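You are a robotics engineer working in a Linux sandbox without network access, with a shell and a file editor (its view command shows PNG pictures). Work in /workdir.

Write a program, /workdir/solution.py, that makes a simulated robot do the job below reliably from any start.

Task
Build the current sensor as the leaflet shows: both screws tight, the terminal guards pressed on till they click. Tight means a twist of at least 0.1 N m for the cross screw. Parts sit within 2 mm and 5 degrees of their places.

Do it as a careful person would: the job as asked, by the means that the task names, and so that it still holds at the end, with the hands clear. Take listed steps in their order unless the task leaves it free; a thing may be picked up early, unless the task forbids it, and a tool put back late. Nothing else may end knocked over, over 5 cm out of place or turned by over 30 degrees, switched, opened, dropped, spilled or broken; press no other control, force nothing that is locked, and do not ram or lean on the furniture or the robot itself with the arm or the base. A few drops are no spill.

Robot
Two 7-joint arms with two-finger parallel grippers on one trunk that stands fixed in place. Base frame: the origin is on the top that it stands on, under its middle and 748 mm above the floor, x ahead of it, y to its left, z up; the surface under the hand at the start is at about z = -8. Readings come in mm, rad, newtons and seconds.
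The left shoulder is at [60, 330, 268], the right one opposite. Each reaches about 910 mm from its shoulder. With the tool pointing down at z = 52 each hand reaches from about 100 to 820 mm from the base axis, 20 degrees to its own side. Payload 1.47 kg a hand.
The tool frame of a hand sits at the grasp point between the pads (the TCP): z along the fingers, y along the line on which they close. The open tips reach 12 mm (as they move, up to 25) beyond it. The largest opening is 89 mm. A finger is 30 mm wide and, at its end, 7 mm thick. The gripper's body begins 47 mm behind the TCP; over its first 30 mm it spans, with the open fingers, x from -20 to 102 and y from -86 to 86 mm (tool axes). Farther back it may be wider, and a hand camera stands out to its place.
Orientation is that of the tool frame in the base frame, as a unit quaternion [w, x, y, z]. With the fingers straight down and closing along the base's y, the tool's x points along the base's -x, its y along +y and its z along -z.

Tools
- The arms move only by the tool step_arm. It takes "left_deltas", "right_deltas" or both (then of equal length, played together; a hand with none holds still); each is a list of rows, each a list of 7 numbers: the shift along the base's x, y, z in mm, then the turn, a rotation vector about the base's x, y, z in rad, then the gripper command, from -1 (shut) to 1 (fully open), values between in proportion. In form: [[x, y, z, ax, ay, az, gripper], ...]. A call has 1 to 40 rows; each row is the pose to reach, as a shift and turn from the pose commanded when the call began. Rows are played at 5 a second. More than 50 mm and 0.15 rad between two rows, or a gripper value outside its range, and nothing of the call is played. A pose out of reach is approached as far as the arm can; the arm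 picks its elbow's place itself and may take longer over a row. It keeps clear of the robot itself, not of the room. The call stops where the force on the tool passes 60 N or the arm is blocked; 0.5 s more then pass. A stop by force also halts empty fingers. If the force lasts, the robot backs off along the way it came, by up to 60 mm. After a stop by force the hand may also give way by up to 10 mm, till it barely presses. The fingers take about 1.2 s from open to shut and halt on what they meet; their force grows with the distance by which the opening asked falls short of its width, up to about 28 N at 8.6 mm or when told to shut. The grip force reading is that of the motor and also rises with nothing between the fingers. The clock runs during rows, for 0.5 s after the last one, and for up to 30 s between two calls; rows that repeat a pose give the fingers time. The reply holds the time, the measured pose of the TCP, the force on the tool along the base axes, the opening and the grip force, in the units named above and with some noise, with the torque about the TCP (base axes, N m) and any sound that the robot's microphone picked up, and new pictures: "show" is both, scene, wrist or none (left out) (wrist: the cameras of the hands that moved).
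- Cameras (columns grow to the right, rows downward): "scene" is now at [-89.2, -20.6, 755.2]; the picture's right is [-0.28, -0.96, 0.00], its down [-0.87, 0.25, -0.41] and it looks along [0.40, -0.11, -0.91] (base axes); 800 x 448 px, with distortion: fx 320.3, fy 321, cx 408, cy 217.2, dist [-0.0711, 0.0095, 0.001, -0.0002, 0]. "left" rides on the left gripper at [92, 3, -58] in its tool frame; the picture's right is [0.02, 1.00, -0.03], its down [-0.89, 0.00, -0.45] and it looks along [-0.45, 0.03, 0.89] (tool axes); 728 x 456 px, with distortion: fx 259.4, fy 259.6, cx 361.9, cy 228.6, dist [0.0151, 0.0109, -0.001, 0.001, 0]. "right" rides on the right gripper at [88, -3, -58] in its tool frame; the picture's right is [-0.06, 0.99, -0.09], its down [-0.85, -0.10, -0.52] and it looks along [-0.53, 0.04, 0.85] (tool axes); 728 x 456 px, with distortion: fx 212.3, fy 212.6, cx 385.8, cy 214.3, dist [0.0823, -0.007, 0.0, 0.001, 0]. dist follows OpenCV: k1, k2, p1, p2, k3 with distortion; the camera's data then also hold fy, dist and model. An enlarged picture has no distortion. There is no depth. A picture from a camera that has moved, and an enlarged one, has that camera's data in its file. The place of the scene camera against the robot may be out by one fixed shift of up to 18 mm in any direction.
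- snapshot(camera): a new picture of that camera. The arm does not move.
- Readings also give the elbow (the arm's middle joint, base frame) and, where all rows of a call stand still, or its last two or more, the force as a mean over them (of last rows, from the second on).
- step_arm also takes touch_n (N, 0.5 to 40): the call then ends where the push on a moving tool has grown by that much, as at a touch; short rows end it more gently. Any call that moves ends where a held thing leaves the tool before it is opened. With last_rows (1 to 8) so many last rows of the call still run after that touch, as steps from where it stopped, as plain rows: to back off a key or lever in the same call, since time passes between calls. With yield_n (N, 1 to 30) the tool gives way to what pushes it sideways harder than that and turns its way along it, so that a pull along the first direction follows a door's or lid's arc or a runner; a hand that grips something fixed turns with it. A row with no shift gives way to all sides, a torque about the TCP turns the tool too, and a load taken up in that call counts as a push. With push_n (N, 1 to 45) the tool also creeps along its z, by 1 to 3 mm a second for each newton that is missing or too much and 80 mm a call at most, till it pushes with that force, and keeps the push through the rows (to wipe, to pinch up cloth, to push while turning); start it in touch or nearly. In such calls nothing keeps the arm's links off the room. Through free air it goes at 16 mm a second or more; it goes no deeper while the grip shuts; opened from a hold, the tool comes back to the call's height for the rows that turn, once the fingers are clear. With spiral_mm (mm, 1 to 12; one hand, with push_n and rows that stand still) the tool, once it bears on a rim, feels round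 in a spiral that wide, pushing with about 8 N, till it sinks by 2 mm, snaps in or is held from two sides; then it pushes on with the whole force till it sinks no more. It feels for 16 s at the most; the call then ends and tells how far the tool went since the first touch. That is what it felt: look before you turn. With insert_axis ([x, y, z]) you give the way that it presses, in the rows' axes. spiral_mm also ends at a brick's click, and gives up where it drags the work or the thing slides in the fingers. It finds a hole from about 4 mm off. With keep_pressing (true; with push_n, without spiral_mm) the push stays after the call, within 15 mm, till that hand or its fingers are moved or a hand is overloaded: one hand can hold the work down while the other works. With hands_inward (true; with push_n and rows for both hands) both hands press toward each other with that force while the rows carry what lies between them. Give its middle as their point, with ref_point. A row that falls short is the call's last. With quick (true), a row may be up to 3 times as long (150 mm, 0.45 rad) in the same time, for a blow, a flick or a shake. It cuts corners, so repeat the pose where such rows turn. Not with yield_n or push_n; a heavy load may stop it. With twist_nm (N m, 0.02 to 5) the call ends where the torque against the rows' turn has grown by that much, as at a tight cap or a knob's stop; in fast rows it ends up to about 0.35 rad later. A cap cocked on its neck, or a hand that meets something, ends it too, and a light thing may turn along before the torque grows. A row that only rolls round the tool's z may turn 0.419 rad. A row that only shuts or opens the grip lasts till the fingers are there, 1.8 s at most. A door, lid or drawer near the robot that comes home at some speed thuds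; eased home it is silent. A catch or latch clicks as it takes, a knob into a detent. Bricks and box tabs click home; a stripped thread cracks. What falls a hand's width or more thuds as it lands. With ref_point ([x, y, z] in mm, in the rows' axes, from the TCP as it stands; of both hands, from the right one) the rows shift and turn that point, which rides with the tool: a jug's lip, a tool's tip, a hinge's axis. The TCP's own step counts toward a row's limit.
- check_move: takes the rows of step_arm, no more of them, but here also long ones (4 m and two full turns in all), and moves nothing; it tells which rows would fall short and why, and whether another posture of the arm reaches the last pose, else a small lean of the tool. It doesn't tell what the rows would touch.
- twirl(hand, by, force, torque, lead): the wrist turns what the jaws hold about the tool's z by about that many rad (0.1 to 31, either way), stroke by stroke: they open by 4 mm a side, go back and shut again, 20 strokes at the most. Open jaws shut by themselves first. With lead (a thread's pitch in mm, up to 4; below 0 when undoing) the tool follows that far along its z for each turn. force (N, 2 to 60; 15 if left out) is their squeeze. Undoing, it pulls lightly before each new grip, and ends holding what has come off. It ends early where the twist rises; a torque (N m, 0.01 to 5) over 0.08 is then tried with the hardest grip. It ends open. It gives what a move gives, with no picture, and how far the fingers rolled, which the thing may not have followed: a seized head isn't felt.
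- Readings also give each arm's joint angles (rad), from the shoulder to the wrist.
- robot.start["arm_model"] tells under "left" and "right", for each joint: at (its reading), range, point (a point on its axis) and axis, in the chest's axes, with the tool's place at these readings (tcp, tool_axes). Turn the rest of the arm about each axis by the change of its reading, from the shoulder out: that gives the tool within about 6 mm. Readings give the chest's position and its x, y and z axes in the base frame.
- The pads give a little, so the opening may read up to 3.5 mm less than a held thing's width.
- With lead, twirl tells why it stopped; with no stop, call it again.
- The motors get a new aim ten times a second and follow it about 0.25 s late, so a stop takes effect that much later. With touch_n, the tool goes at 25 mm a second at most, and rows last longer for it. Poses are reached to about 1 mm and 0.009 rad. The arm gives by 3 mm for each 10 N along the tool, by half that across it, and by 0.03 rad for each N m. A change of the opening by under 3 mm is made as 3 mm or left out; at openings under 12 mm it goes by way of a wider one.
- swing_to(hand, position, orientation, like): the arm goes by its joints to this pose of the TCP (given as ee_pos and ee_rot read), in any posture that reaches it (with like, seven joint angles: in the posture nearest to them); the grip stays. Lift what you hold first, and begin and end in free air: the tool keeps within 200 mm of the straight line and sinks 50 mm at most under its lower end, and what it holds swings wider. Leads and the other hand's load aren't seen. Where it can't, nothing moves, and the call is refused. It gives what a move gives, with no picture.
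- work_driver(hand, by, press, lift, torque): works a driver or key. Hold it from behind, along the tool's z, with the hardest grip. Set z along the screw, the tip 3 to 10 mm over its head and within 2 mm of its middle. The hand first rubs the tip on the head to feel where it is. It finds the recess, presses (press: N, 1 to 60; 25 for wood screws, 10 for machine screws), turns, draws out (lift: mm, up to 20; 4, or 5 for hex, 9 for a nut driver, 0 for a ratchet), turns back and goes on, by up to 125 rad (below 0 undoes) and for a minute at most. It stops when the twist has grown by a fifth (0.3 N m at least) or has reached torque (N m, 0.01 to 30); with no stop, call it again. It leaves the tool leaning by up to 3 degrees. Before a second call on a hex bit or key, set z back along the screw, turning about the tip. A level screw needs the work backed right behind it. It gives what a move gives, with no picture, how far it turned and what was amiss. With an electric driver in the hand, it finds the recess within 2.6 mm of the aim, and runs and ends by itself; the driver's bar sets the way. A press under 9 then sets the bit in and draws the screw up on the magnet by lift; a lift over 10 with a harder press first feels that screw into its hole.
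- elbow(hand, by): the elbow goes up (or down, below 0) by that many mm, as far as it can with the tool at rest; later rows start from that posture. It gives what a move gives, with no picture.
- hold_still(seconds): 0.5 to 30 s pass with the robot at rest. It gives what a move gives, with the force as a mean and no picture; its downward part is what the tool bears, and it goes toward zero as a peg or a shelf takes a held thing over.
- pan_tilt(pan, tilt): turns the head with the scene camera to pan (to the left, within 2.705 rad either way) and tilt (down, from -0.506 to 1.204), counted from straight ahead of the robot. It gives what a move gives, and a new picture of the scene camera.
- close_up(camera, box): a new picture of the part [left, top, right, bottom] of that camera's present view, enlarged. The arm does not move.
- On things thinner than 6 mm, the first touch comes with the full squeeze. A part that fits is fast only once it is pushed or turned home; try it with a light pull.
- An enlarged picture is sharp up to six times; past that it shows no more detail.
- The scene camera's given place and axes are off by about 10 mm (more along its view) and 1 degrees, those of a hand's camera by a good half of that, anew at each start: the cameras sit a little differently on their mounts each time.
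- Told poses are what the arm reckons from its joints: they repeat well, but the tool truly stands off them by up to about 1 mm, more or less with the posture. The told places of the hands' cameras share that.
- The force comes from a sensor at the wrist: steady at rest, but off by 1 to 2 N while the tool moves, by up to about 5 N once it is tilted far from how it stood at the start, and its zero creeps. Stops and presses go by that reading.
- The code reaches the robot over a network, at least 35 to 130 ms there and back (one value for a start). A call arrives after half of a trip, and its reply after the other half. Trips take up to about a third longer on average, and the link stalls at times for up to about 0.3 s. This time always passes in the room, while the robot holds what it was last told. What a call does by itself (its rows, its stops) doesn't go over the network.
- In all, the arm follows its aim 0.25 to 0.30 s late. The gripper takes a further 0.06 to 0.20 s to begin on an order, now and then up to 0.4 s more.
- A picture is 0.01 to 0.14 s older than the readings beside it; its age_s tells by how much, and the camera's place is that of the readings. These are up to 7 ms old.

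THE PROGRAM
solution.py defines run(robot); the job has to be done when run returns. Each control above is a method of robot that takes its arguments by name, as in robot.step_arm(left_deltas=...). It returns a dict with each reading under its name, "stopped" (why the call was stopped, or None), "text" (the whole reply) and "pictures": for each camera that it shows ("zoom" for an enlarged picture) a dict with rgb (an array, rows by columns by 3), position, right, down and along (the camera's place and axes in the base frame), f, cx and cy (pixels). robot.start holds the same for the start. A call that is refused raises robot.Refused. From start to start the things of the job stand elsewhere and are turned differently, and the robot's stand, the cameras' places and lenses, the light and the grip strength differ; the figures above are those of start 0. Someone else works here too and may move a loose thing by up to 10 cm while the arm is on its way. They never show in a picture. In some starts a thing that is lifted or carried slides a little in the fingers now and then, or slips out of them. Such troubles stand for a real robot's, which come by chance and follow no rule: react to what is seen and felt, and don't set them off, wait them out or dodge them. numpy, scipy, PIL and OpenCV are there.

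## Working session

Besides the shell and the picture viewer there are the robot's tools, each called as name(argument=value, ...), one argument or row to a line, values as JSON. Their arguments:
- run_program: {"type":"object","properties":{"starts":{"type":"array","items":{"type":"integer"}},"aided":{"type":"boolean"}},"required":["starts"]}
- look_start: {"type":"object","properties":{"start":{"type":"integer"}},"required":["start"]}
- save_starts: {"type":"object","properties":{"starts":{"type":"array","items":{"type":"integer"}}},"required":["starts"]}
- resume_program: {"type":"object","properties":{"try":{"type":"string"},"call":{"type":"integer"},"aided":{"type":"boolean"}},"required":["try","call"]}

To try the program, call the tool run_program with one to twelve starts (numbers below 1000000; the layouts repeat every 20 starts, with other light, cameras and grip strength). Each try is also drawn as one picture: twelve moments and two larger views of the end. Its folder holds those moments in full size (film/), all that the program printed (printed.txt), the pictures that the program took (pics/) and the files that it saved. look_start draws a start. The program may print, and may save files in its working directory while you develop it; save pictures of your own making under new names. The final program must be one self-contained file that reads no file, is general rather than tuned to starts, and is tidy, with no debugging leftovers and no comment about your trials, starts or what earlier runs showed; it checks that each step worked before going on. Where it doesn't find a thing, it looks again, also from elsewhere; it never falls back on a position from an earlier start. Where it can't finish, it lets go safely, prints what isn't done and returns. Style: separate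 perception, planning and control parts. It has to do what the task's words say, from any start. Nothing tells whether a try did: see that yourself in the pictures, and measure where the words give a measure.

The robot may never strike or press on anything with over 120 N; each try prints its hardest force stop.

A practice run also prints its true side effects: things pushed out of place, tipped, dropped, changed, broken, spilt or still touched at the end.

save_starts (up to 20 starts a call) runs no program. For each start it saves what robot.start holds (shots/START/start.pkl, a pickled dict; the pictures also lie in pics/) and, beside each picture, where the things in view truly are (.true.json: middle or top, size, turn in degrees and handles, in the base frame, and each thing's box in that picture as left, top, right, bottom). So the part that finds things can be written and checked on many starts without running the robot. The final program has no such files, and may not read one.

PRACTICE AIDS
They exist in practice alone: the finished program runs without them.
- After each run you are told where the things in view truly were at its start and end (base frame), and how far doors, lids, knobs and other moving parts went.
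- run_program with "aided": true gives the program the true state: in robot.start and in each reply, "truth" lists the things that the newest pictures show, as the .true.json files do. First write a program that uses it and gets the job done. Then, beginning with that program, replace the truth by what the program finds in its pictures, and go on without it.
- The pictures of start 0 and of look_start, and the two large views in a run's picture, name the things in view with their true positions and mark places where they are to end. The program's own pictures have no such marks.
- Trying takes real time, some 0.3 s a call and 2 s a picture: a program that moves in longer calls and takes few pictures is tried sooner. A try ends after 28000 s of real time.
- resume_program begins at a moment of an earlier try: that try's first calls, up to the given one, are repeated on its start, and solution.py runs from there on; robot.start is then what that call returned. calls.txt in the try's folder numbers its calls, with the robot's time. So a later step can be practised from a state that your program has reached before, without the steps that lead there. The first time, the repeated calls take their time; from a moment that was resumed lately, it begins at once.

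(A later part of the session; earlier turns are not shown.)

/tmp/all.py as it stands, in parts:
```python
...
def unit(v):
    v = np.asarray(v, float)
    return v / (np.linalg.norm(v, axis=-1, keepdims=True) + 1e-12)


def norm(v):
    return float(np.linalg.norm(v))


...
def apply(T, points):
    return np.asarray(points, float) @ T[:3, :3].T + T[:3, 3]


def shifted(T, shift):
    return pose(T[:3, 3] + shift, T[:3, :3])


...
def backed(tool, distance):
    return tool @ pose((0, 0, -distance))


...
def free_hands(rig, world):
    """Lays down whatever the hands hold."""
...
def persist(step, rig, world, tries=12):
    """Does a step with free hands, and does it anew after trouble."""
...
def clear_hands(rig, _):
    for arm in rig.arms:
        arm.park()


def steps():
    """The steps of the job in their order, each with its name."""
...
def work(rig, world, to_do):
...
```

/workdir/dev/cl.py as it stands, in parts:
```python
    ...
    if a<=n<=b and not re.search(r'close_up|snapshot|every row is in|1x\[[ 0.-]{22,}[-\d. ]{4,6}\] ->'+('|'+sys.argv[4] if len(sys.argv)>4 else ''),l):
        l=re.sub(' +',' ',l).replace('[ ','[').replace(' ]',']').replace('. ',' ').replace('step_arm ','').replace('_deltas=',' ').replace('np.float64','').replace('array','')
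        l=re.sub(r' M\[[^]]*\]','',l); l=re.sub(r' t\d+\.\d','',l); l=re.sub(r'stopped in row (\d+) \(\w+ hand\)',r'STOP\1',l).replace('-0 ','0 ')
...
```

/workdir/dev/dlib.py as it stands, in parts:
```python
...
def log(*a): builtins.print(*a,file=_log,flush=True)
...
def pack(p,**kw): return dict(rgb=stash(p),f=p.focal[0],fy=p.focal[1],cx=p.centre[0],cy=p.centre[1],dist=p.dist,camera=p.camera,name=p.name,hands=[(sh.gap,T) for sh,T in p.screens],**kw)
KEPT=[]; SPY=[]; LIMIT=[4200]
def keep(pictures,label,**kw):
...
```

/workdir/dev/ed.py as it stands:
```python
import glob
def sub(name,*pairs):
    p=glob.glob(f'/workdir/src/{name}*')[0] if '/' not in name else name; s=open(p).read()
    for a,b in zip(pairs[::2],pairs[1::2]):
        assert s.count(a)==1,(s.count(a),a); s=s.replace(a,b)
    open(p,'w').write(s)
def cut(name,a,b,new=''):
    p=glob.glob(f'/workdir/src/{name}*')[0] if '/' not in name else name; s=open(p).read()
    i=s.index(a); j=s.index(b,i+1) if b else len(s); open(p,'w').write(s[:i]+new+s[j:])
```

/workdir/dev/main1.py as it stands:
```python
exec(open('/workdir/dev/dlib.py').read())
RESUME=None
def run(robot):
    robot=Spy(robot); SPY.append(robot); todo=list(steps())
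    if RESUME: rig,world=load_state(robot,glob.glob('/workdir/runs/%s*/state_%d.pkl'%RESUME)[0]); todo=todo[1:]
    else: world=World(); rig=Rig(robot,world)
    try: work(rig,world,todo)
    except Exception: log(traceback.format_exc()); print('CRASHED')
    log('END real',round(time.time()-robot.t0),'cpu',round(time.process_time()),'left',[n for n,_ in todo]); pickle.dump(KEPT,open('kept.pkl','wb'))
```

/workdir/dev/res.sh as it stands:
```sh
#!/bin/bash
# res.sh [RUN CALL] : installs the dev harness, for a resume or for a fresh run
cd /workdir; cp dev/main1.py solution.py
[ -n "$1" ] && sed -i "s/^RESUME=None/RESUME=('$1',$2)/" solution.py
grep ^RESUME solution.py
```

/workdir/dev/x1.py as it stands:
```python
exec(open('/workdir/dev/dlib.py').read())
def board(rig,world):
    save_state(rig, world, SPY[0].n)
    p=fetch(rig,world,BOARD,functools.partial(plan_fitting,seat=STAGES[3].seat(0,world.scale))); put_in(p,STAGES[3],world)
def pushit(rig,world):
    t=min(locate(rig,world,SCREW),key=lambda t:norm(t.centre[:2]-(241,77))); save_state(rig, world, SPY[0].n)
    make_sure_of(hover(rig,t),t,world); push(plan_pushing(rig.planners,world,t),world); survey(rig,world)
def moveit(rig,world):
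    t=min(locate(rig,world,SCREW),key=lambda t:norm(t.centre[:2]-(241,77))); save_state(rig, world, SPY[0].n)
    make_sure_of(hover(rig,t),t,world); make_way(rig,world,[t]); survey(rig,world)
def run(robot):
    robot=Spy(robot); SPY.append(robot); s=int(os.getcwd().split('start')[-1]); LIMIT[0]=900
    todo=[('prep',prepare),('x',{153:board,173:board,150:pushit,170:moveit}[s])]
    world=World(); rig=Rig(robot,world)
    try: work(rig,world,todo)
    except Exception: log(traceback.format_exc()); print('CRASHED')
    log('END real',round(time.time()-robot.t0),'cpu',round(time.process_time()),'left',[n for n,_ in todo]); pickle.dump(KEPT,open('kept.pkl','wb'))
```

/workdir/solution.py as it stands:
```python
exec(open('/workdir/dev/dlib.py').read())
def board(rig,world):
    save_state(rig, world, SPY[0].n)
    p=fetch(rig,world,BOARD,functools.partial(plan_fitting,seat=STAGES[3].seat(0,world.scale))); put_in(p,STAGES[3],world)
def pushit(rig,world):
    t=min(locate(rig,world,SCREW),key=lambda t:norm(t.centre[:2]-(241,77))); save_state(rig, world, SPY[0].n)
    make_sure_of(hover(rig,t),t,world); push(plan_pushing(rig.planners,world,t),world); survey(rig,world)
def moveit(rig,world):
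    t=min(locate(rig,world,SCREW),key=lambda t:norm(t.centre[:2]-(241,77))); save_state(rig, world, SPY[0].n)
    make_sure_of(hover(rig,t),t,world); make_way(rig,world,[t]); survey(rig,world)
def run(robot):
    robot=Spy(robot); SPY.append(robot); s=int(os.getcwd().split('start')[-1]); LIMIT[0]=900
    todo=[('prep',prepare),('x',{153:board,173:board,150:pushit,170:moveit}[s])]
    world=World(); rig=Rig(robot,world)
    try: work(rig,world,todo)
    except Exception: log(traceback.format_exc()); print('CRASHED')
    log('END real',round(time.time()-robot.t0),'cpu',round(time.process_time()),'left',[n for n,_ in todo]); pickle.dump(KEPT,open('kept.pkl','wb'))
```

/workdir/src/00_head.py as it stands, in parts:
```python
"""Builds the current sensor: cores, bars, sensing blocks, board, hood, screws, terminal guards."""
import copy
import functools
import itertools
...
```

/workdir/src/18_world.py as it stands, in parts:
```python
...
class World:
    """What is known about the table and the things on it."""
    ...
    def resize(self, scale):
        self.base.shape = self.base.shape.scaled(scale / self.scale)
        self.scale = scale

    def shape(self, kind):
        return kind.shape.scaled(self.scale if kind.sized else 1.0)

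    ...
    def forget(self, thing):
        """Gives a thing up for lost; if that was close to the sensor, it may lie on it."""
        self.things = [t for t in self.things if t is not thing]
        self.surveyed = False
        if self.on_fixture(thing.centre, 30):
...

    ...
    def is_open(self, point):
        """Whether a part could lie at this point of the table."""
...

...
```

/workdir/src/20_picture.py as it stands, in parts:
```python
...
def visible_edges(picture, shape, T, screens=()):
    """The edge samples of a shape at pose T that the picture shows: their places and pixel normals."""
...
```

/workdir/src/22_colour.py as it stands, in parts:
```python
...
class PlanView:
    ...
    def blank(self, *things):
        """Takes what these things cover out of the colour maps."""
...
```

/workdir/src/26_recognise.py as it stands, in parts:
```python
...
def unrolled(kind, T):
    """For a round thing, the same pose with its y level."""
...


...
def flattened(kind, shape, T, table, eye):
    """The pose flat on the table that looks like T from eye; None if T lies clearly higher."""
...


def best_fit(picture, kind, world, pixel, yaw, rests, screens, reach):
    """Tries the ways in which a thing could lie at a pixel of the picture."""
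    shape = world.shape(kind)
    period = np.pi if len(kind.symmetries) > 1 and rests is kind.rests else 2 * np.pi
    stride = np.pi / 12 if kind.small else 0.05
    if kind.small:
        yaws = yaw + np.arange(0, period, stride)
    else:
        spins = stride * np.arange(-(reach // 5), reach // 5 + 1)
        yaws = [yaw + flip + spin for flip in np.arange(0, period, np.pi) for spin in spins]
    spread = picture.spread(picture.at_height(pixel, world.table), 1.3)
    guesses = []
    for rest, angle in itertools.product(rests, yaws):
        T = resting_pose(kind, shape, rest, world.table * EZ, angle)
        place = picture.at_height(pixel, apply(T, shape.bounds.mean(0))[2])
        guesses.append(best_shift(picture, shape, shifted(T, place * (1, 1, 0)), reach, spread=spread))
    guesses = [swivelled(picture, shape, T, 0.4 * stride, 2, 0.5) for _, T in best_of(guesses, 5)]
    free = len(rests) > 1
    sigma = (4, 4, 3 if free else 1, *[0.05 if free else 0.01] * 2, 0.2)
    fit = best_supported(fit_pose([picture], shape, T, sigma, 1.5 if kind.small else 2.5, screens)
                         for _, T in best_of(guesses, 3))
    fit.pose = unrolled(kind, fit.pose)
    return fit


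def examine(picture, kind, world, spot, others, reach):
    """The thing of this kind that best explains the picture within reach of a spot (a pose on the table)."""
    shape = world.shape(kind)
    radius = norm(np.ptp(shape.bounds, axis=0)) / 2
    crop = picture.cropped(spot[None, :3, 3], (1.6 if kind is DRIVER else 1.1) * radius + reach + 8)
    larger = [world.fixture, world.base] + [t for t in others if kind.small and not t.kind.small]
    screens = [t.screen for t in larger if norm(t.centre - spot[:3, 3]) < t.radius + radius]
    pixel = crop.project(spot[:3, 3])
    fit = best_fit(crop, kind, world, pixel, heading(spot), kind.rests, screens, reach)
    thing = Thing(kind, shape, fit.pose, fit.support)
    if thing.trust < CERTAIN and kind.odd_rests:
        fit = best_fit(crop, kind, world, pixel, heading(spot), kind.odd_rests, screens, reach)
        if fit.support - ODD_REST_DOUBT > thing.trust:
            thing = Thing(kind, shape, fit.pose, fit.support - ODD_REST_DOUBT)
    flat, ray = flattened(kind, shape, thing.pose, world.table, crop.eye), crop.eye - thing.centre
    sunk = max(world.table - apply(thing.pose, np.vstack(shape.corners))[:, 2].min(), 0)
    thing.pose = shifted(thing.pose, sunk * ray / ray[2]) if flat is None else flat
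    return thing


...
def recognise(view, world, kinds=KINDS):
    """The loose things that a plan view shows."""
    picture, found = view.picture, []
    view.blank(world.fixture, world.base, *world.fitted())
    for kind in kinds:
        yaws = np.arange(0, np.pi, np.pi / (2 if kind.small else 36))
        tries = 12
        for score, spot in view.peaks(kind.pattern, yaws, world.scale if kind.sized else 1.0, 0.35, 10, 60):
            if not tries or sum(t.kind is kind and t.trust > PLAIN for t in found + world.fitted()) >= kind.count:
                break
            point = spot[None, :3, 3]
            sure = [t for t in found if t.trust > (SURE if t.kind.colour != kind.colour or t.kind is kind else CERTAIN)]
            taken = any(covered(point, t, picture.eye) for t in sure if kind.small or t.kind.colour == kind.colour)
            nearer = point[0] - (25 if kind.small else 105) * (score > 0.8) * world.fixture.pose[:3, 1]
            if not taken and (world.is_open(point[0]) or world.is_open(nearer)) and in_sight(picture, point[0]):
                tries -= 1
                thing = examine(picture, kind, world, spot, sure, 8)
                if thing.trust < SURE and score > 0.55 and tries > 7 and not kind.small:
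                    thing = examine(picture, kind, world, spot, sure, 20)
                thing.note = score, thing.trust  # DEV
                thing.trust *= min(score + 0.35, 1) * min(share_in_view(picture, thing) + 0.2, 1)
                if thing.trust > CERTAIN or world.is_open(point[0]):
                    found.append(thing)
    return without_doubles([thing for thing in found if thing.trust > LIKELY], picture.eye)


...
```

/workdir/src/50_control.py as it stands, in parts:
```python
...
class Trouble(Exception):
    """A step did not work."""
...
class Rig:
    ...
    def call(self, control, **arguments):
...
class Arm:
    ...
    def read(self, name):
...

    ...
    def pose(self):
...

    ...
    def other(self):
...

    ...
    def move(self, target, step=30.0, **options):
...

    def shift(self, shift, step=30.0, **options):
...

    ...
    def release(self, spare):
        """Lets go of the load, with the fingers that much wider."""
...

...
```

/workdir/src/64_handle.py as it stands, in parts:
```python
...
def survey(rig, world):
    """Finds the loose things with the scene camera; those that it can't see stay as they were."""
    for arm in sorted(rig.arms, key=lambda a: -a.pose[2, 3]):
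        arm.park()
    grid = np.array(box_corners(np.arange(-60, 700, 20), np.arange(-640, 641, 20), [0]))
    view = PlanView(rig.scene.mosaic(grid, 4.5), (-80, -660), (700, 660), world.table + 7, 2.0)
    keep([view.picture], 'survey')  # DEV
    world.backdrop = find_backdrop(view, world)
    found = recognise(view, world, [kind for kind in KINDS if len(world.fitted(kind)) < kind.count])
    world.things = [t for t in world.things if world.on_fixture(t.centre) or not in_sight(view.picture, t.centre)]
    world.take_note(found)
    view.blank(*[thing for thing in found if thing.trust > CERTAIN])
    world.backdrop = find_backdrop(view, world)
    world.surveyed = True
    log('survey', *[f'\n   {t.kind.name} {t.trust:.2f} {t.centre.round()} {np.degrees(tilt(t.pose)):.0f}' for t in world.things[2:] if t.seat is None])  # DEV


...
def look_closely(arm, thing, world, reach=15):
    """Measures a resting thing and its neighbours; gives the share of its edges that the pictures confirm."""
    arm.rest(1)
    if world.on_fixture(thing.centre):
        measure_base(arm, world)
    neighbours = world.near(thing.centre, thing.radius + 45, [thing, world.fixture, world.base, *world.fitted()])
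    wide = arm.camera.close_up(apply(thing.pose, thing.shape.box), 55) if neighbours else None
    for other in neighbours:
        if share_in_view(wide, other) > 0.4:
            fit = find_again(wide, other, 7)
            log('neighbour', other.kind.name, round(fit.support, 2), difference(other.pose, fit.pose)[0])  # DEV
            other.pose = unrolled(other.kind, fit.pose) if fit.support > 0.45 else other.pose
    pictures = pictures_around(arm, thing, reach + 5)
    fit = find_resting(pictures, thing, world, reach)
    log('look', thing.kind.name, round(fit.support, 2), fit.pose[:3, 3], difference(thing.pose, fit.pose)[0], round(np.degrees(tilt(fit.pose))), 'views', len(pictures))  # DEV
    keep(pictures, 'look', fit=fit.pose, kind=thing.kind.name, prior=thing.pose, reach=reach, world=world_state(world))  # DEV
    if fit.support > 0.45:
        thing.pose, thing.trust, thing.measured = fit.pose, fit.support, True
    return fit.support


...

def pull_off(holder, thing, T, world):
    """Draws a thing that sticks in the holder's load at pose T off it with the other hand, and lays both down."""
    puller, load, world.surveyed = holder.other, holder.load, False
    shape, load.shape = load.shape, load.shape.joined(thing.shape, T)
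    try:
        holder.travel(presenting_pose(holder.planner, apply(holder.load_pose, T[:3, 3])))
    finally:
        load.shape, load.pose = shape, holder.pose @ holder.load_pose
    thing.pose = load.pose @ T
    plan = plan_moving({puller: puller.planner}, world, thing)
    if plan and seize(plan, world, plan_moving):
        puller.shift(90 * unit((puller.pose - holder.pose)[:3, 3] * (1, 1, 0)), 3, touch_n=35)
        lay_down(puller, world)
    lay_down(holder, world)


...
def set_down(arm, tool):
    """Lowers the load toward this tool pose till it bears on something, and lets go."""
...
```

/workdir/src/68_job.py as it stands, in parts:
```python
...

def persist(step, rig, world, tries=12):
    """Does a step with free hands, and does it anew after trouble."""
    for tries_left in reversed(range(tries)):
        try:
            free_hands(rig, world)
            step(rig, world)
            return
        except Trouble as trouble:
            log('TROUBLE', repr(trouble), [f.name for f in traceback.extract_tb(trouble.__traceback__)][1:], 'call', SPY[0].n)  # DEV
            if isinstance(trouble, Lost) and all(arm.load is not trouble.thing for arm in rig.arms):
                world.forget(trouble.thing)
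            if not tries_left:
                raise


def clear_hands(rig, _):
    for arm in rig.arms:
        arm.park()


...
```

```bash
cd /workdir; cat > /tmp/e.py <<'E'
from ed import *
sub('26_recognise','''    flat, ray = flattened(kind, shape, thing.pose, world.table, crop.eye), crop.eye - thing.centre
    sunk = max(world.table - apply(thing.pose, np.vstack(shape.corners))[:, 2].min(), 0)
    thing.pose = shifted(thing.pose, sunk * ray / ray[2]) if flat is None else flat
''','''    thing.pose = settled(kind, shape, thing.pose, world.table, crop.eye)
''','''def best_fit(''','''def settled(kind, shape, T, table, eye):
    """The pose on or above the table that looks like T from eye."""
    flat, ray = flattened(kind, shape, T, table, eye), eye - T[:3, 3]
    sunk = max(table - apply(T, np.vstack(shape.corners))[:, 2].min(), 0)
    return shifted(T, sunk * ray / ray[2]) if flat is None else flat


def best_fit(''')
sub('64_handle','''            other.pose = unrolled(other.kind, fit.pose) if fit.support > 0.45 else other.pose
''','''            if fit.support > 0.45:
                other.pose = settled(other.kind, other.shape, unrolled(other.kind, fit.pose), world.table, wide.eye)
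''')
E
cd dev; PYTHONPATH=. python3 /tmp/e.py; cd ..; sed -i 's/LIMIT\[0\]=900/LIMIT[0]=420/' dev/x1.py; cp dev/x1.py solution.py
```

```text
(no output)
```

run_program(
  starts=[153,173],
)

```text
start 153: the program ran to its end; ended at 249 s after 187 calls; force stops 0; side effects: cs board is still touched; picture: runs/039_start153/film.png
truly, at the start (base frame, mm): steel core middle [269.0, 9.0, 8.0], turned -77.0 degrees; copper bar middle [454.0, 264.0, -2.0], turned -84.0 degrees; sensing block middle [294.0, 71.0, 3.0], turned 45.0 degrees; steel core middle [294.0, 125.0, 8.0], turned -6.0 degrees; copper bar middle [426.0, 190.0, 10.0], turned -78.0 degrees; sensing block middle [315.0, 185.0, 3.0], turned -45.0 degrees; steel core middle [105.0, 233.0, 8.0], turned -115.0 degrees; copper bar middle [379.0, 109.0, 7.0], turned -57.0 degrees; sensing block middle [225.0, 20.0, 3.0], turned -26.0 degrees; long circuit board middle [184.0, -203.0, 13.0], turned 13.0 degrees; sensor hood middle [478.0, -299.0, 7.0], turned -25.0 degrees; cross screw middle [303.0, -124.0, 0.0], turned 2.0 degrees; terminal guard middle [120.0, -201.0, 4.0], turned -25.0 degrees; terminal guard middle [246.0, -327.0, 3.0], turned 163.0 degrees; cross screwdriver middle [512.0, -53.0, 11.0], turned -91.0 degrees; leaflet middle [657.0, -16.0, 124.0], turned -83.0 degrees
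truly, at the end (base frame, mm): steel core middle [269.0, 9.0, 8.0], turned -77.0 degrees; copper bar middle [454.0, 264.0, -2.0], turned -84.0 degrees; sensing block middle [294.0, 71.0, 3.0], turned 45.0 degrees; steel core middle [294.0, 125.0, 8.0], turned -6.0 degrees; copper bar middle [426.0, 190.0, 10.0], turned -78.0 degrees; sensing block middle [315.0, 185.0, 3.0], turned -45.0 degrees; steel core middle [105.0, 233.0, 8.0], turned -115.0 degrees; copper bar middle [379.0, 109.0, 7.0], turned -57.0 degrees; sensing block middle [225.0, 20.0, 3.0], turned -26.0 degrees; long circuit board middle [295.0, 131.0, 128.0], turned 136.0 degrees; sensor hood middle [478.0, -299.0, 7.0], turned -25.0 degrees; cross screw middle [303.0, -124.0, 0.0], turned 2.0 degrees; terminal guard middle [326.0, 76.0, 115.0], turned 97.0 degrees; cross screw middle [165.0, -70.0, 0.0], turned 161.0 degrees; terminal guard middle [246.0, -327.0, 3.0], turned 163.0 degrees; current sensor base middle [379.0, -62.0, 23.0], turned -84.0 degrees
CRASHED

start 173: the program ran to its end; ended at 252 s after 185 calls; force stops 0; side effects: cs board is still touched; picture: runs/039_start173/film.png
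truly, at the start (base frame, mm): steel core middle [269.0, 9.0, 8.0], turned -77.0 degrees; copper bar middle [454.0, 264.0, -2.0], turned -84.0 degrees; sensing block middle [294.0, 71.0, 3.0], turned 45.0 degrees; steel core middle [294.0, 125.0, 8.0], turned -6.0 degrees; copper bar middle [426.0, 190.0, 10.0], turned -78.0 degrees; sensing block middle [315.0, 185.0, 3.0], turned -45.0 degrees; steel core middle [105.0, 233.0, 8.0], turned -115.0 degrees; copper bar middle [379.0, 109.0, 7.0], turned -57.0 degrees; sensing block middle [225.0, 20.0, 3.0], turned -26.0 degrees; long circuit board middle [184.0, -203.0, 13.0], turned 13.0 degrees; sensor hood middle [478.0, -299.0, 7.0], turned -25.0 degrees; cross screw middle [302.0, -124.0, 0.0], turned 45.0 degrees; terminal guard middle [120.0, -201.0, 4.0], turned -25.0 degrees; terminal guard middle [246.0, -327.0, 3.0], turned 163.0 degrees; current sensor base middle [379.0, -62.0, 23.0], turned -84.0 degrees; cross screwdriver middle [512.0, -53.0, 11.0], turned -91.0 degrees
truly, at the end (base frame, mm): steel core middle [269.0, 9.0, 8.0], turned -77.0 degrees; copper bar middle [454.0, 264.0, -2.0], turned -84.0 degrees; sensing block middle [294.0, 71.0, 3.0], turned 45.0 degrees; steel core middle [294.0, 125.0, 8.0], turned -6.0 degrees; copper bar middle [426.0, 190.0, 10.0], turned -78.0 degrees; sensing block middle [315.0, 185.0, 3.0], turned -45.0 degrees; steel core middle [105.0, 233.0, 8.0], turned -115.0 degrees; copper bar middle [379.0, 109.0, 7.0], turned -57.0 degrees; sensing block middle [225.0, 20.0, 3.0], turned -26.0 degrees; long circuit board middle [295.0, 132.0, 128.0], turned 136.0 degrees; sensor hood middle [478.0, -299.0, 7.0], turned -25.0 degrees; cross screw middle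 [302.0, -124.0, 0.0], turned 45.0 degrees; terminal guard middle [326.0, 77.0, 115.0], turned 97.0 degrees; cross screw middle [166.0, -71.0, 0.0], turned -155.0 degrees; terminal guard middle [246.0, -327.0, 3.0], turned 163.0 degrees; current sensor base middle [379.0, -62.0, 23.0], turned -84.0 degrees
CRASHED
```

```bash
cd /workdir; rm -rf runs/*/pics; grep -v "^  #" runs/039_start153/log.txt | grep -v "^   [a-z]\|^anyhow\|^calib\|^fingers" | sed 's/np.float64//g' | cut -c1-160 | sed -n '6,24p'
```

```text
check 0.73 [-0.34  0.28  0.  ]
at grasp [-0.02  0.65 -1.01]
neighbour board 0.57 [ 3.25 -4.19  1.33]
neighbour bar 0.88 [ 1.27 -0.56 -1.46]
neighbour sensing block 0.83 [ 0.65 -1.19 -0.07]
neighbour core 0.74 [ 1.04 -1.61 -0.05]
look terminal guard 0.62 [329.16  76.85 107.64] [ 3.41 -1.17  0.81] 1 views 3
plan right 8.2 hold [55.39  0.   24.94] [-0.87  0.   -0.5 ] open 10 to [ 320.   -460.     -3.57] [0. 0. 1.] 11
check 0.79 [-0.37 -0.17  0.  ]
at grasp [ 0.03 -0.19 -0.12]
TROUBLE Lost('the terminal guard has slipped out of the fingers') ['board', 'fetch', 'take', 'pull_off', 'shift', 'move', 'play', 'check_load'] call 121
laid down board [325.32 365.74  27.4 ] [ -0.38  -0.26 -11.1 ]
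survey 
plans [('left', 4.4, [317.0, 360.0, 15.0])] cpu 74
neighbour terminal guard 0.62 [-0.91 -2.14  0.14]
look board 0.71 [319.15 359.15   3.77] [ 0.83 -0.63 -2.45] 7 views 3
plan left 5.0 hold [ 0.   -7.82 30.97] [ 0.  0. -1.] open 10 to [380.44 -62.27  35.92] [0. 0. 1.] 13
check 0.74 [-0.03 -0.03  0.  ]
at grasp [-0.05 -0.14 -0.15]
```

```bash
cd /workdir; for s in 153 173; do grep -B3 -m1 "^TROUBLE" runs/039_start$s/log.txt | cut -c1-300; done
```

```text
at grasp [ 0.03 -0.19 -0.12]
  #120 t170.0 step_arm right_deltas=2x[ 0.  0.  0.  0.  0.  0. -1.] -> [337.1, 22.1, 132.9] F[0.1, -0.1, -0.4] M[-0.01, 0.0, 0.03] g14.0  
  #121 t173.6 step_arm right_deltas=30x[ 27. -86.   0.   0.   0.   0.  -1.] touch_n=35 -> [352.0, -24.4, 132.8] F[-0.4, -0.4, -0.4] M[0.07, -0.03, -0.04] g0.0  stopped in row 17 (right hand): the held thing left the tool; the commanded pose is now the measured one
TROUBLE Lost('the terminal guard has slipped out of the fingers') ['board', 'fetch', 'take', 'pull_off', 'shift', 'move', 'play', 'check_load'] call 121
at grasp [-0.11  1.17  0.27]
  #120 t170.1 step_arm right_deltas=2x[ 0.  0.  0.  0.  0.  0. -1.] -> [334.2, 20.7, 133.6] F[-0.8, 1.2, 1.8] M[-0.22, -0.12, -0.1] g14.0  
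  #121 t173.6 step_arm right_deltas=30x[ 26. -86.   0.   0.   0.   0.  -1.] touch_n=35 -> [347.0, -23.3, 133.8] F[-1.1, 1.6, 1.7] M[-0.31, -0.13, -0.11] g0.0  stopped in row 16 (right hand): the held thing left the tool; the commanded pose is now the measured one
TROUBLE Lost('the terminal guard has slipped out of the fingers') ['board', 'fetch', 'take', 'pull_off', 'shift', 'move', 'play', 'check_load'] call 121
```

```bash
cd /workdir; cat > solution.py <<'E'
import numpy as np
def run(robot):
    d=np.array([27,-86,0.]); d/=np.linalg.norm(d)
    def rel():
        r=robot.step_arm(right_deltas=[[0,0,0,0,0,0,-1]],show='both'); T={t['name']:t for t in r['truth'] if t['centre'][2]>60}
        print({k:(v['centre'],v['yaw'],v.get('tilt')) for k,v in T.items() if 'leaf' not in k})
    def step(v,w=(0,0,0),n=2):
        r=robot.step_arm(right_deltas=[[*v,*w,-1]]*n); return r
    def pr(r): print(r['t'],r['right_ee_pos'],r['right_ft_force'],r['right_moment'],r['right_finger_gap'],r['left_finger_gap'],r['stopped'] or '')
    rel()
    for k in range(9):
        r=step(1.5*d); pr(r)
    for k in range(3): pr(robot.hold_still(seconds=20))
    rel()
    for w in (0.1,0.1,-0.2,-0.1,-0.1,0.2): pr(step((0,0,0),w*d*0.74))
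    rel()
    for w in (0.1,0.1,0.1,-0.14,-0.14,-0.14,-0.14): pr(step(np.cross((0,0,w),d*65),(0,0,w)))
    rel()
E
```

```text
(no output)
```

resume_program(
  try="039_start153",
  call=120,
  aided=true,
)

```text
start 153: the program ran to its end; ended at 256 s after 29 calls; force stops 0; side effects: cs board is still touched; cs guard0 is still touched; picture: runs/040_start153/film.png
truly, at the start (base frame, mm): steel core middle [269.0, 9.0, 8.0], turned -77.0 degrees; copper bar middle [454.0, 264.0, -2.0], turned -84.0 degrees; sensing block middle [294.0, 71.0, 3.0], turned 45.0 degrees; steel core middle [294.0, 125.0, 8.0], turned -6.0 degrees; copper bar middle [426.0, 190.0, 10.0], turned -78.0 degrees; sensing block middle [315.0, 185.0, 3.0], turned -45.0 degrees; steel core middle [105.0, 233.0, 8.0], turned -115.0 degrees; copper bar middle [379.0, 109.0, 7.0], turned -57.0 degrees; sensing block middle [225.0, 20.0, 3.0], turned -26.0 degrees; long circuit board middle [184.0, -203.0, 13.0], turned 13.0 degrees; sensor hood middle [478.0, -299.0, 7.0], turned -25.0 degrees; cross screw middle [303.0, -124.0, 0.0], turned 2.0 degrees; terminal guard middle [120.0, -201.0, 4.0], turned -25.0 degrees; terminal guard middle [246.0, -327.0, 3.0], turned 163.0 degrees; cross screwdriver middle [512.0, -53.0, 11.0], turned -91.0 degrees; leaflet middle [657.0, -16.0, 124.0], turned -83.0 degrees
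truly, at the end (base frame, mm): steel core middle [269.0, 9.0, 8.0], turned -77.0 degrees; copper bar middle [454.0, 264.0, -2.0], turned -84.0 degrees; sensing block middle [294.0, 71.0, 3.0], turned 45.0 degrees; steel core middle [294.0, 125.0, 8.0], turned -6.0 degrees; copper bar middle [426.0, 190.0, 10.0], turned -78.0 degrees; sensing block middle [315.0, 185.0, 3.0], turned -45.0 degrees; steel core middle [105.0, 233.0, 8.0], turned -115.0 degrees; copper bar middle [379.0, 109.0, 7.0], turned -57.0 degrees; sensing block middle [225.0, 20.0, 3.0], turned -26.0 degrees; long circuit board middle [294.0, 129.0, 127.0], turned 127.0 degrees; sensor hood middle [478.0, -299.0, 7.0], turned -25.0 degrees; terminal guard middle [318.0, 67.0, 115.0], turned 91.0 degrees; terminal guard middle [246.0, -327.0, 3.0], turned 163.0 degrees; current sensor base middle [379.0, -62.0, 23.0], turned -84.0 degrees; cross screwdriver middle [512.0, -53.0, 11.0], turned -91.0 degrees; leaflet middle [657.0, -16.0, 124.0], turned -83.0 degrees
{'long circuit board': ([295.0, 132.0, 127.0], 137.0, 0), 'terminal guard': ([327.0, 78.0, 114.0], 98.0, 0)}
171.8 [337.1, 21.4, 132.9] [-0.1, 1.9, -0.4] [0.02, -0.02, -0.05] 14.0 15.5 
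172.8 [337.0, 20.8, 132.9] [-0.6, 3.8, 0.1] [0.13, -0.03, -0.07] 14.0 15.5 
173.8 [337.4, 19.9, 133.4] [-0.8, 6.2, 0.3] [0.06, -0.03, -0.12] 14.0 15.5 
174.8 [337.5, 19.1, 133.7] [-0.7, 7.5, 0.3] [0.06, -0.03, -0.13] 14.0 15.5 
175.8 [337.4, 18.5, 133.4] [-1.4, 9.5, 0.7] [0.15, -0.04, -0.11] 14.0 15.5 
176.8 [337.1, 17.6, 134.5] [-1.6, 12.1, 0.8] [0.13, -0.04, -0.13] 14.0 15.5 
177.7 [337.3, 17.2, 134.6] [-2.1, 12.8, 0.8] [0.18, -0.03, -0.11] 14.0 15.5 
178.7 [337.2, 16.4, 134.3] [-2.4, 14.3, 1.7] [0.22, -0.06, -0.17] 14.0 15.5 
179.7 [336.9, 15.7, 134.8] [-2.9, 15.4, 1.5] [0.35, -0.01, -0.19] 14.0 15.5 
200.2 [336.8, 15.3, 134.6] [-3.0, 14.4, 2.0] [0.22, 0.04, -0.09] 14.0 15.5 
220.8 [336.8, 15.0, 134.3] [-3.2, 13.3, 1.9] [0.41, 0.03, -0.13] 14.0 15.5 
241.3 [336.9, 14.7, 134.2] [-3.2, 12.5, 2.0] [0.32, 0.05, -0.06] 13.6 15.5 
{'long circuit board': ([295.0, 128.0, 128.0], 135.0, 0), 'terminal guard': ([327.0, 70.0, 116.0], 98.0, 0)}
243.1 [336.8, 14.1, 134.1] [-3.1, 12.4, 0.8] [0.23, 0.15, -0.06] 13.6 15.5 
244.1 [336.8, 14.0, 133.8] [-3.6, 11.9, 0.4] [0.23, 0.18, -0.12] 13.6 15.5 
245.1 [336.6, 14.3, 134.2] [-3.7, 11.9, 1.1] [0.19, -0.06, 0.0] 13.6 15.5 
246.0 [336.7, 14.1, 134.6] [-3.2, 12.1, 1.7] [0.26, -0.1, -0.12] 13.6 16.0 
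247.0 [336.5, 13.9, 134.5] [-3.6, 12.1, 1.8] [0.33, -0.11, -0.08] 13.6 16.0 
248.0 [336.5, 13.7, 134.3] [-3.3, 10.3, 1.6] [0.37, 0.13, -0.02] 13.6 15.5 
{'long circuit board': ([295.0, 128.0, 128.0], 135.0, 1), 'terminal guard': ([327.0, 70.0, 116.0], 98.0, 1)}
249.8 [343.8, 15.5, 133.9] [-2.5, 12.6, 1.2] [0.16, 0.05, -0.34] 14.0 15.5 
250.8 [350.6, 17.8, 133.7] [-2.0, 12.2, 1.2] [0.29, 0.03, -0.48] 14.8 15.5 
251.7 [356.8, 20.0, 133.6] [-2.3, 12.5, 1.3] [0.22, 0.04, -0.51] 15.3 15.5 
252.7 [348.6, 16.1, 133.6] [-1.5, 10.8, 1.3] [0.29, 0.01, -0.29] 14.0 15.5 
253.7 [338.7, 13.3, 133.4] [-2.6, 7.4, 1.7] [0.31, 0.0, 0.06] 13.6 15.5 
254.7 [328.2, 10.6, 134.3] [-4.1, 6.5, 1.6] [0.28, 0.06, 0.35] 14.4 15.5 
255.7 [318.7, 8.9, 133.5] [-5.5, 7.4, 2.8] [0.37, 0.08, 0.52] 15.3 15.5 
{'long circuit board': ([294.0, 129.0, 127.0], 127.0, 1), 'terminal guard': ([318.0, 67.0, 115.0], 91.0, 1)}
```

```bash
cd /workdir; cat > solution.py <<'E'
import numpy as np,time
def run(robot):
    d=np.array([27,-86,0.]); d/=np.linalg.norm(d); t0=time.time()
    def rel():
        r=robot.step_arm(right_deltas=[[0,0,0,0,0,0,-1]],show='both'); T={t['name']:t for t in r['truth'] if t['centre'][2]>60}
        b,g=T.get('long circuit board'),T.get('terminal guard')
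        if b and g:
            v=np.subtract(g['centre'],b['centre']); a=np.radians(b['yaw']); print('REL',round(v[0]*np.cos(a)+v[1]*np.sin(a),1),round(v[1]*np.cos(a)-v[0]*np.sin(a),1),b['yaw']-g['yaw'],'pad',round(float(np.linalg.norm(np.subtract(g['centre'],r['right_ee_pos'])[:2])),1),round(float(np.linalg.norm(np.subtract(b['centre'],r['left_ee_pos'])[:2])),1),'real',round(time.time()-t0))
    def step(v,w=(0,0,0),n=2): return robot.step_arm(right_deltas=[[*v,*w,-1]]*n)
    F=lambda r: round(float(-np.dot(r['right_ft_force'],d)),1)
    rel(); r=step(0*d)
    for goal in (16,19,22,25,28,31,34,38):
        out=[]
        for j in range(2):
            for k in range(12):
                if F(r)>goal-1: break
                r=step(2*d); out.append(F(r))
            r=robot.hold_still(seconds=30); out.append(('h',F(r)))
        print(r['t'],out,r['right_finger_gap'],r['left_finger_gap']); rel()
        if min(r['right_finger_gap'],r['left_finger_gap'])<3: break
E
```

```text
(no output)
```

resume_program(
  try="039_start153",
  call=120,
  aided=true,
)

```text
start 153: the program ran to its end; ended at 650 s after 68 calls; force stops 0; side effects: cs board is still touched; picture: runs/041_start153/film.png
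truly, at the start (base frame, mm): steel core middle [269.0, 9.0, 8.0], turned -77.0 degrees; copper bar middle [454.0, 264.0, -2.0], turned -84.0 degrees; sensing block middle [294.0, 71.0, 3.0], turned 45.0 degrees; steel core middle [294.0, 125.0, 8.0], turned -6.0 degrees; copper bar middle [426.0, 190.0, 10.0], turned -78.0 degrees; sensing block middle [315.0, 185.0, 3.0], turned -45.0 degrees; steel core middle [105.0, 233.0, 8.0], turned -115.0 degrees; copper bar middle [379.0, 109.0, 7.0], turned -57.0 degrees; sensing block middle [225.0, 20.0, 3.0], turned -26.0 degrees; long circuit board middle [184.0, -203.0, 13.0], turned 13.0 degrees; sensor hood middle [478.0, -299.0, 7.0], turned -25.0 degrees; cross screw middle [303.0, -124.0, 0.0], turned 2.0 degrees; terminal guard middle [120.0, -201.0, 4.0], turned -25.0 degrees; terminal guard middle [246.0, -327.0, 3.0], turned 163.0 degrees; cross screwdriver middle [512.0, -53.0, 11.0], turned -91.0 degrees; leaflet middle [657.0, -16.0, 124.0], turned -83.0 degrees
truly, at the end (base frame, mm): steel core middle [269.0, 9.0, 8.0], turned -77.0 degrees; copper bar middle [454.0, 264.0, -2.0], turned -84.0 degrees; sensing block middle [294.0, 71.0, 3.0], turned 45.0 degrees; steel core middle [294.0, 125.0, 8.0], turned -6.0 degrees; copper bar middle [426.0, 190.0, 10.0], turned -78.0 degrees; sensing block middle [315.0, 185.0, 3.0], turned -45.0 degrees; steel core middle [105.0, 233.0, 8.0], turned -115.0 degrees; copper bar middle [379.0, 109.0, 7.0], turned -57.0 degrees; sensing block middle [225.0, 20.0, 3.0], turned -26.0 degrees; long circuit board middle [292.0, 131.0, 126.0], turned 129.0 degrees; sensor hood middle [478.0, -299.0, 7.0], turned -25.0 degrees; cross screw middle [303.0, -124.0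, 0.0], turned 2.0 degrees; terminal guard middle [327.0, 62.0, 112.0], turned 102.0 degrees; cross screw middle [165.0, -70.0, 0.0], turned 161.0 degrees; terminal guard middle [246.0, -327.0, 3.0], turned 163.0 degrees; current sensor base middle [379.0, -62.0, 23.0], turned -84.0 degrees
REL -60.2 17.7 39.0 pad 57.0 8.0 real 3
240.8 [2.3, 4.2, 7.6, 10.0, 11.6, 14.2, 16.1, ('h', 14.1), 17.1, ('h', 16.1)] 13.6 15.5
REL -62.9 19.1 37.0 pad 56.9 8.1 real 137
305.7 [17.8, 20.3, ('h', 17.8), 20.3, ('h', 18.1)] 13.6 15.5
REL -66.1 17.8 34.0 pad 57.4 8.6 real 256
369.5 [20.8, 23.4, ('h', 21.1), ('h', 19.2)] 13.6 15.5
REL -68.6 18.6 33.0 pad 57.0 9.6 real 381
435.4 [21.2, 23.3, 25.9, ('h', 23.3), 26.2, ('h', 24.4)] 13.6 15.5
REL -71.6 18.1 30.0 pad 57.4 10.0 real 510
499.5 [26.6, 29.2, ('h', 28.7), ('h', 28.2)] 13.6 15.5
REL -72.5 16.0 29.0 pad 57.8 10.8 real 630
563.3 [30.4, ('h', 29.8), 32.4, ('h', 24.5)] 13.6 15.5
REL -75.8 15.8 28.0 pad 61.9 10.9 real 752
648.8 [26.6, 29.1, 31.3, 32.8, 21.3, 18.5, 20.2, -0.0, 0.3, 0.5, 0.1, 0.2, ('h', 0.0), 0.0, 0.0, -0.0, -0.1, 0.1, -0.0, 0.0, 0.1, 0.0, 0.1, 0.0, 0.3, ('h', 0.4)] 0.0 15.5
REL -75.6 16.2 27.0 pad 130.9 11.2 real 873
```

```bash
cd /workdir
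cat > /tmp/e.py <<'E'
from ed import *
sub('64_handle','''def pull_off(''','''def draw_steadily(arm, direction, length=90.0, pull=16.0):
    """Moves the hand in a direction, only as fast as what it holds gives way to a moderate pull."""
    start, idle = arm.pose, arm.read("ft_force")
    for _ in range(120):
        if (arm.pose - start)[:3, 3] @ direction > length:
            return
        if (idle - arm.read("ft_force")) @ direction > pull:
            arm.rig.call("hold_still", seconds=30)
        else:
            arm.shift(3 * direction)
    arm.release(18)
    arm.move(backed(arm.pose, 60))
    raise Trouble("two parts do not come apart")


def pull_off(''','''        puller.shift(90 * unit((puller.pose - holder.pose)[:3, 3] * (1, 1, 0)), 3, touch_n=35)
''','''        draw_steadily(puller, unit((puller.pose - holder.pose)[:3, 3] * (1, 1, 0)))
''')
E
cd dev; PYTHONPATH=. python3 /tmp/e.py; cd ..; rm -rf runs/*/pics; grep -v "^  #" runs/035_start146/log.txt | grep "^survey\|^   screw \|^look screw\|TROUBLE\|^search\|===== screw" | grep -v holder | cut -c1-120
```

```text
survey 
   screw 0.64 [109. 163.   0.] 76 
   screw 0.42 [541. -28.   0.] 76
===== screw call 552 real 1065
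look screw 0.76 [115.36 164.32   2.57] [ 0.55 -0.17  1.78] 74 views 3
===== screw call 618 real 1490
look screw 0.35 [538.61  -2.46   3.88] [-8.63 15.31  3.16] 87 views 3
TROUBLE Lost('the screw is not where it seemed to be') ['fit_part', 'fetch', 'make_way', 'make_sure_of'] call 629
===== screw call 629 real 1509
survey 
   screw 0.84 [397. 360.   0.] 76
look screw 0.31 [400.17 378.36  10.2 ] [ 5.07 21.03  9.15] 125 views 3
TROUBLE Lost('the screw is not where it seemed to be') ['fit_part', 'fetch', 'make_way', 'make_sure_of'] call 655
===== screw call 655 real 1550
survey 
   screw 0.41 [ 406. -450.    0.] 76
look screw 0.31 [ 416.32 -460.42    0.87] [10.04 -6.69 -0.17] 76 views 3
TROUBLE Lost('the screw is not where it seemed to be') ['fit_part', 'fetch', 'take', 'make_sure_of'] call 681
===== screw call 681 real 1600
survey 
   screw 0.47 [466. 183.   0.] 76
look screw 0.47 [480.93 182.3   28.28] [14.64  2.64 27.23] 151 views 3
look screw 0.81 [480.36 182.59  23.15] [-0.57  0.3  -5.13] 17 views 3
look screw 0.93 [479.81 182.58  22.66] [-0.55 -0.01 -0.48] 17 views 3
look screw 0.78 [480.99 182.47  23.67] [ 1.19 -0.11  1.01] 18 views 3
look screw 0.44 [492.93 193.43  -0.45] [ 11.93  10.96 -24.13] 180 views 3
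TROUBLE Lost('the screw is not where it seemed to be') ['fit_part', 'fetch', 'make_way', 'make_sure_of'] call 751
===== screw call 751 real 1729
survey 
search [150.   480.    -4.25] [(array([ 88., 481.,   0.]), 0.66)]
look screw 0.78 [ 91.21 480.13   1.52] [0.18 0.5  0.48] 76 views 3
look screw 0.85 [320.48 457.78   1.32] [-0.31 -0.72  0.27] 76 views 3
look screwdriver 0.8 [477.45  98.32   8.67] [ 3.4   3.44 -1.27] 86 views 3
survey 
```

```bash
cd /workdir; cat > /tmp/e.py <<'E'
from ed import *
cut('68_job','def persist(','def clear_hands(','''def persist(step, rig, world, tries=20):
    """Does a step with free hands, and does it anew after trouble or after a picture that made no sense."""
    for _ in range(tries):
        try:
            free_hands(rig, world)
            step(rig, world)
            return
        except (Trouble, ValueError, cv2.error) as trouble:
            log('TROUBLE', repr(trouble), [f.name for f in traceback.extract_tb(trouble.__traceback__)][1:], 'call', SPY[0].n)  # DEV
            reason = str(trouble)
            if isinstance(trouble, Lost) and all(arm.load is not trouble.thing for arm in rig.arms):
                world.forget(trouble.thing)
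    raise Trouble(reason)


''')
cut('68_job','def run(robot):','','''def build(rig, world, to_do):
    try:
        while to_do:
            persist(to_do[0][1], rig, world)
            del to_do[0]
        print("The current sensor is built.")
    except Trouble as trouble:
        print(f"Gave up because {trouble}. Not done: {', '.join(name for name, _ in to_do)}.")


def finish(rig, world):
    """Leaves the hands empty and clear; a load for which there is no better place is set straight down."""
    try:
        persist(clear_hands, rig, world)
    except Trouble as trouble:
        print(f"The hands could not be parked: {trouble}.")
        for arm in rig.arms:
            with contextlib.suppress(Trouble):
                if arm.load:
                    set_down(arm, shifted(arm.pose, (world.table - arm.pose[2, 3]) * EZ))


def run(robot):
    world = World()
    rig = Rig(robot, world)
    build(rig, world, list(steps()))
    finish(rig, world)
''')
sub('00_head','import copy\n','import contextlib\nimport copy\n')
sub('/workdir/dev/main1.py','try: work(rig,world,todo)','try: build(rig,world,todo); finish(rig,world)')
sub('/workdir/dev/x1.py','try: work(rig,world,todo)','try: build(rig,world,todo); finish(rig,world)')
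sub('/workdir/dev/dlib.py','LIMIT=[4200]','LIMIT=[6000]')
E
cd dev; PYTHONPATH=. python3 /tmp/e.py; cd ..; python3 dev/build.py | tail -5; cat dev/t14.py | head -30; dev/res.sh
```

```text
undefined [] unused [] []
3124 lines; long: 25
exec(open('/workdir/dev/olib.py').read())
NAMES={'core':'steel core','bar':'copper bar','sensing block':'sensing block','board':'long circuit board','hood':'sensor hood','screw':'cross screw','terminal guard':'terminal guard','screwdriver':'cross screwdriver'}
from collections import defaultdict
TP=defaultdict(list);FP=defaultdict(list);MISS=defaultdict(list); bad=[];BD={};BIM=[]
def snap(p,c,text,t=None):
    q=p.cropped(np.array([c]),35 if t is None or t.kind.small else 85); im=draw(q,[(t.shape,t.pose)] if t else [],3); im=cv2.resize(im,(240,240),interpolation=cv2.INTER_AREA); cv2.putText(im,text,(2,12),0,0.42,(0,255,255),1); bad.append(im)
for run in sorted(glob.glob('runs/008*')):
    D=pickle.load(open(f'{run}/survey.pkl','rb')); truth={(x['name'],tuple(x['centre'])):x for d in D for x in (d['truth'] or [])}
    for d in D:
        if d['label']!='mosaic' or (d['name']=='scene')!=(sys.argv[1]=='scene'): continue
        p=unpack(d); w=World(); w.resize(d['scale']); w.fixture.pose=d['fixture']; w.base.pose=d['base']; w.table=d['fixture'][2,3]-10
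        t0=time.time(); c=d.get('tool',np.eye(4))[:2,3]
        lo,hi=((-80,-660),(700,660)) if p.name=='scene' else (c-(330,290),c+(250,290))
        v=PlanView(p,lo,hi,w.table+7,2.0)
        if p.name=='scene': w.backdrop=BD[run]=find_backdrop(v,w); im=v.rgb[:,:,::-1].copy(); im[w.backdrop_distance(v.points-5*EZ)<0]*=(0.6,0.6,1); im[w.backdrop_distance(v.points+70*EZ)<0]+=(0,0,80); BIM.append(np.ascontiguousarray(np.rot90(np.clip(im,0,255).astype(np.uint8))[:,::-1]))
        else: w.backdrop=pickle.load(open('/tmp/bd.pkl','rb'))[run]
        F=recognise(v,w); dt=time.time()-t0; hit=set()
        for t in F:
            k=[k for k in truth if k[0]==NAMES.get(t.kind.name) and norm((np.array(k[1])-t.centre)[:2])<(9 if t.kind.small else 16)]
            if not t.kind.sized: k=[t.kind.name] if norm(apply(inverse(w.fixture.pose),t.centre)[:2]-{'bar rack':(-230,70),'board rack':(225,-25),'screw holder':(0,-120)}[t.kind.name])<6 else []
            (TP if k else FP)[t.kind.name].append(round(t.trust,2)); hit|=set(k)
            if (k and t.trust<0.42) or (not k and t.trust>0.42): snap(p,t.centre,f"{'TP' if k else 'FP'} {run[-3:]} {t.kind.name[:9]} {t.note[0]:.2f} {t.note[1]:.2f}",t)
        for k in truth:
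            c=np.array(k[1])
            if k[0] in NAMES.values() and k not in hit and p.contains(p.project(c),20) and (c[:2]>np.add(lo,20)).all() and (c[:2]<np.add(hi,-20)).all() and unscreened(p,c[None])[0] and p.colours(c).any(): MISS[k[0]].append(run[-3:]); snap(p,c,f'MISS {run[-3:]} {k[0]}')
    print(run[-3:],round(dt,1),end='; ')
print()
for k in KINDS: print(k.name,'TP',len(TP[k.name]),np.sort(TP[k.name])[:5],np.median(TP[k.name]),'FP',np.sort(FP[k.name])[::-1][:6])
if BD: pickle.dump(BD,open('/tmp/bd.pkl','wb')); mont(BIM,4,480,'/workdir/pics/b.png')
print(dict(MISS)); mont(bad[:40],8,240)
RESUME=None
```

```bash
cd /workdir; timeout 570 python3 dev/t14.py scene 2>&1 | tail -14 | cut -c1-300
```

```text
100 17.8; 106 17.1; 109 17.5; 110 22.9; 112 18.7; 113 29.7; 117 14.1; 118 22.6; 
bar rack TP 8 [0.6  0.64 0.66 0.7  0.73] 0.715 FP [0.38]
board rack TP 8 [0.51 0.55 0.75 0.76 0.83] 0.7949999999999999 FP [0.34]
screw holder TP 8 [0.54 0.56 0.61 0.63 0.7 ] 0.665 FP [0.46 0.41]
screwdriver TP 4 [0.56 0.67 0.68 0.72] 0.675 FP [0.73 0.71 0.68 0.59 0.5  0.47]
hood TP 7 [0.9  0.91 0.92 0.93 0.95] 0.93 FP []
board TP 8 [0.66 0.72 0.72 0.75 0.78] 0.765 FP [0.54]
terminal guard TP 16 [0.57 0.63 0.73 0.74 0.75] 0.82 FP []
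bar TP 24 [0.67 0.78 0.79 0.8  0.81] 0.89 FP [0.7]
sensing block TP 24 [0.63 0.71 0.74 0.75 0.76] 0.82 FP []
core TP 24 [0.75 0.78 0.81 0.83 0.84] 0.86 FP []
screw TP 15 [0.53 0.56 0.57 0.57 0.58] 0.61 FP [0.93 0.49 0.44 0.37 0.34 0.34]
{'cross screw': ['106'], 'sensor hood': ['117']}
```

```bash
cd /workdir; python3 -c "
import cv2; im=cv2.imread('pics/m.png'); cv2.imwrite('pics/m.png',cv2.resize(im,None,fx=0.7,fy=0.7,interpolation=cv2.INTER_AREA))"
```

```text
(no output)
```

View /workdir/pics/m.png

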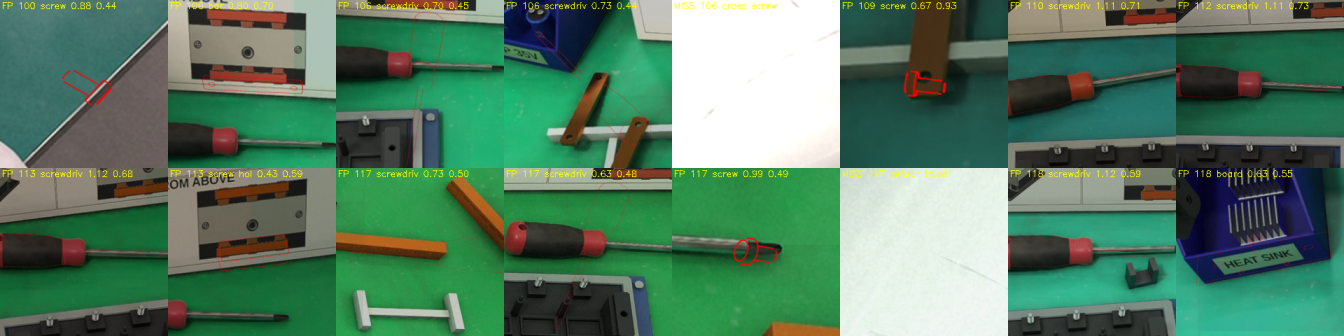

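```bash
cd /workdir; grep -n "def visible_edges" -A14 src/20_picture.py; cat > /tmp/e.py <<'E'
from ed import *
sub('26_recognise','if thing.trust > CERTAIN or world.is_open(point[0]):','if thing.trust > 0.8 or world.is_open(point[0]):',
'''    thing.pose = settled(kind, shape, thing.pose, world.table, crop.eye)
''','''    thing.pose = settled(kind, shape, thing.pose, world.table, crop.eye)
    shown, whole = (len(visible_edges(crop, *thing.screen, hiding)[0]) for hiding in (screens, ()))
    thing.trust *= min(shown / (whole + 1) + 0.35, 1)
''')
sub('64_handle','view.blank(*[thing for thing in found if thing.trust > CERTAIN])','view.blank(*[thing for thing in found if thing.trust > PLAIN])')
E
cd dev; PYTHONPATH=. python3 /tmp/e.py; cd ..; timeout 570 python3 dev/t14.py scene 2>&1 | tail -8 | cut -c1-200
```

```text
137:def visible_edges(picture, shape, T, screens=()):
138-    """The edge samples of a shape at pose T that the picture shows: their places and pixel normals."""
139-    eye = apply(inverse(T), picture.eye)
140-    points, tangents = shape.edges(eye)
141-    seen = ~shape.hides(points, eye, -0.06)
142-    seen[seen] = unscreened(picture, apply(T, points[seen]), screens)
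143-    seen &= np.abs((unit(points - eye) * tangents).sum(1)) < 0.96
144-    points, tangents = points[seen], tangents[seen]
145-    along = unit(picture.project(apply(T, points + 0.1 * tangents)) - picture.project(apply(T, points)))
146-    return points, along @ np.array([[0.0, 1.0], [-1.0, 0.0]])
147-
148-
149-def edge_candidates(picture, pixels, normals, reach, count=4):
150-    """The clearest colour steps along each normal: their offsets in pixels and their clarity (0 to 1)."""
151-    step = max(reach / 20, 0.5)
hood TP 7 [0.9  0.91 0.92 0.93 0.95] 0.93 FP []
board TP 8 [0.66 0.72 0.72 0.75 0.78] 0.765 FP [0.54]
terminal guard TP 16 [0.57 0.63 0.73 0.74 0.75] 0.82 FP []
bar TP 24 [0.67 0.78 0.79 0.8  0.81] 0.89 FP []
sensing block TP 24 [0.63 0.71 0.74 0.75 0.76] 0.82 FP []
core TP 24 [0.75 0.78 0.81 0.83 0.84] 0.86 FP []
screw TP 15 [0.53 0.56 0.57 0.57 0.58] 0.61 FP [0.49 0.44 0.37 0.34 0.34]
{'cross screw': ['106'], 'sensor hood': ['117']}
```

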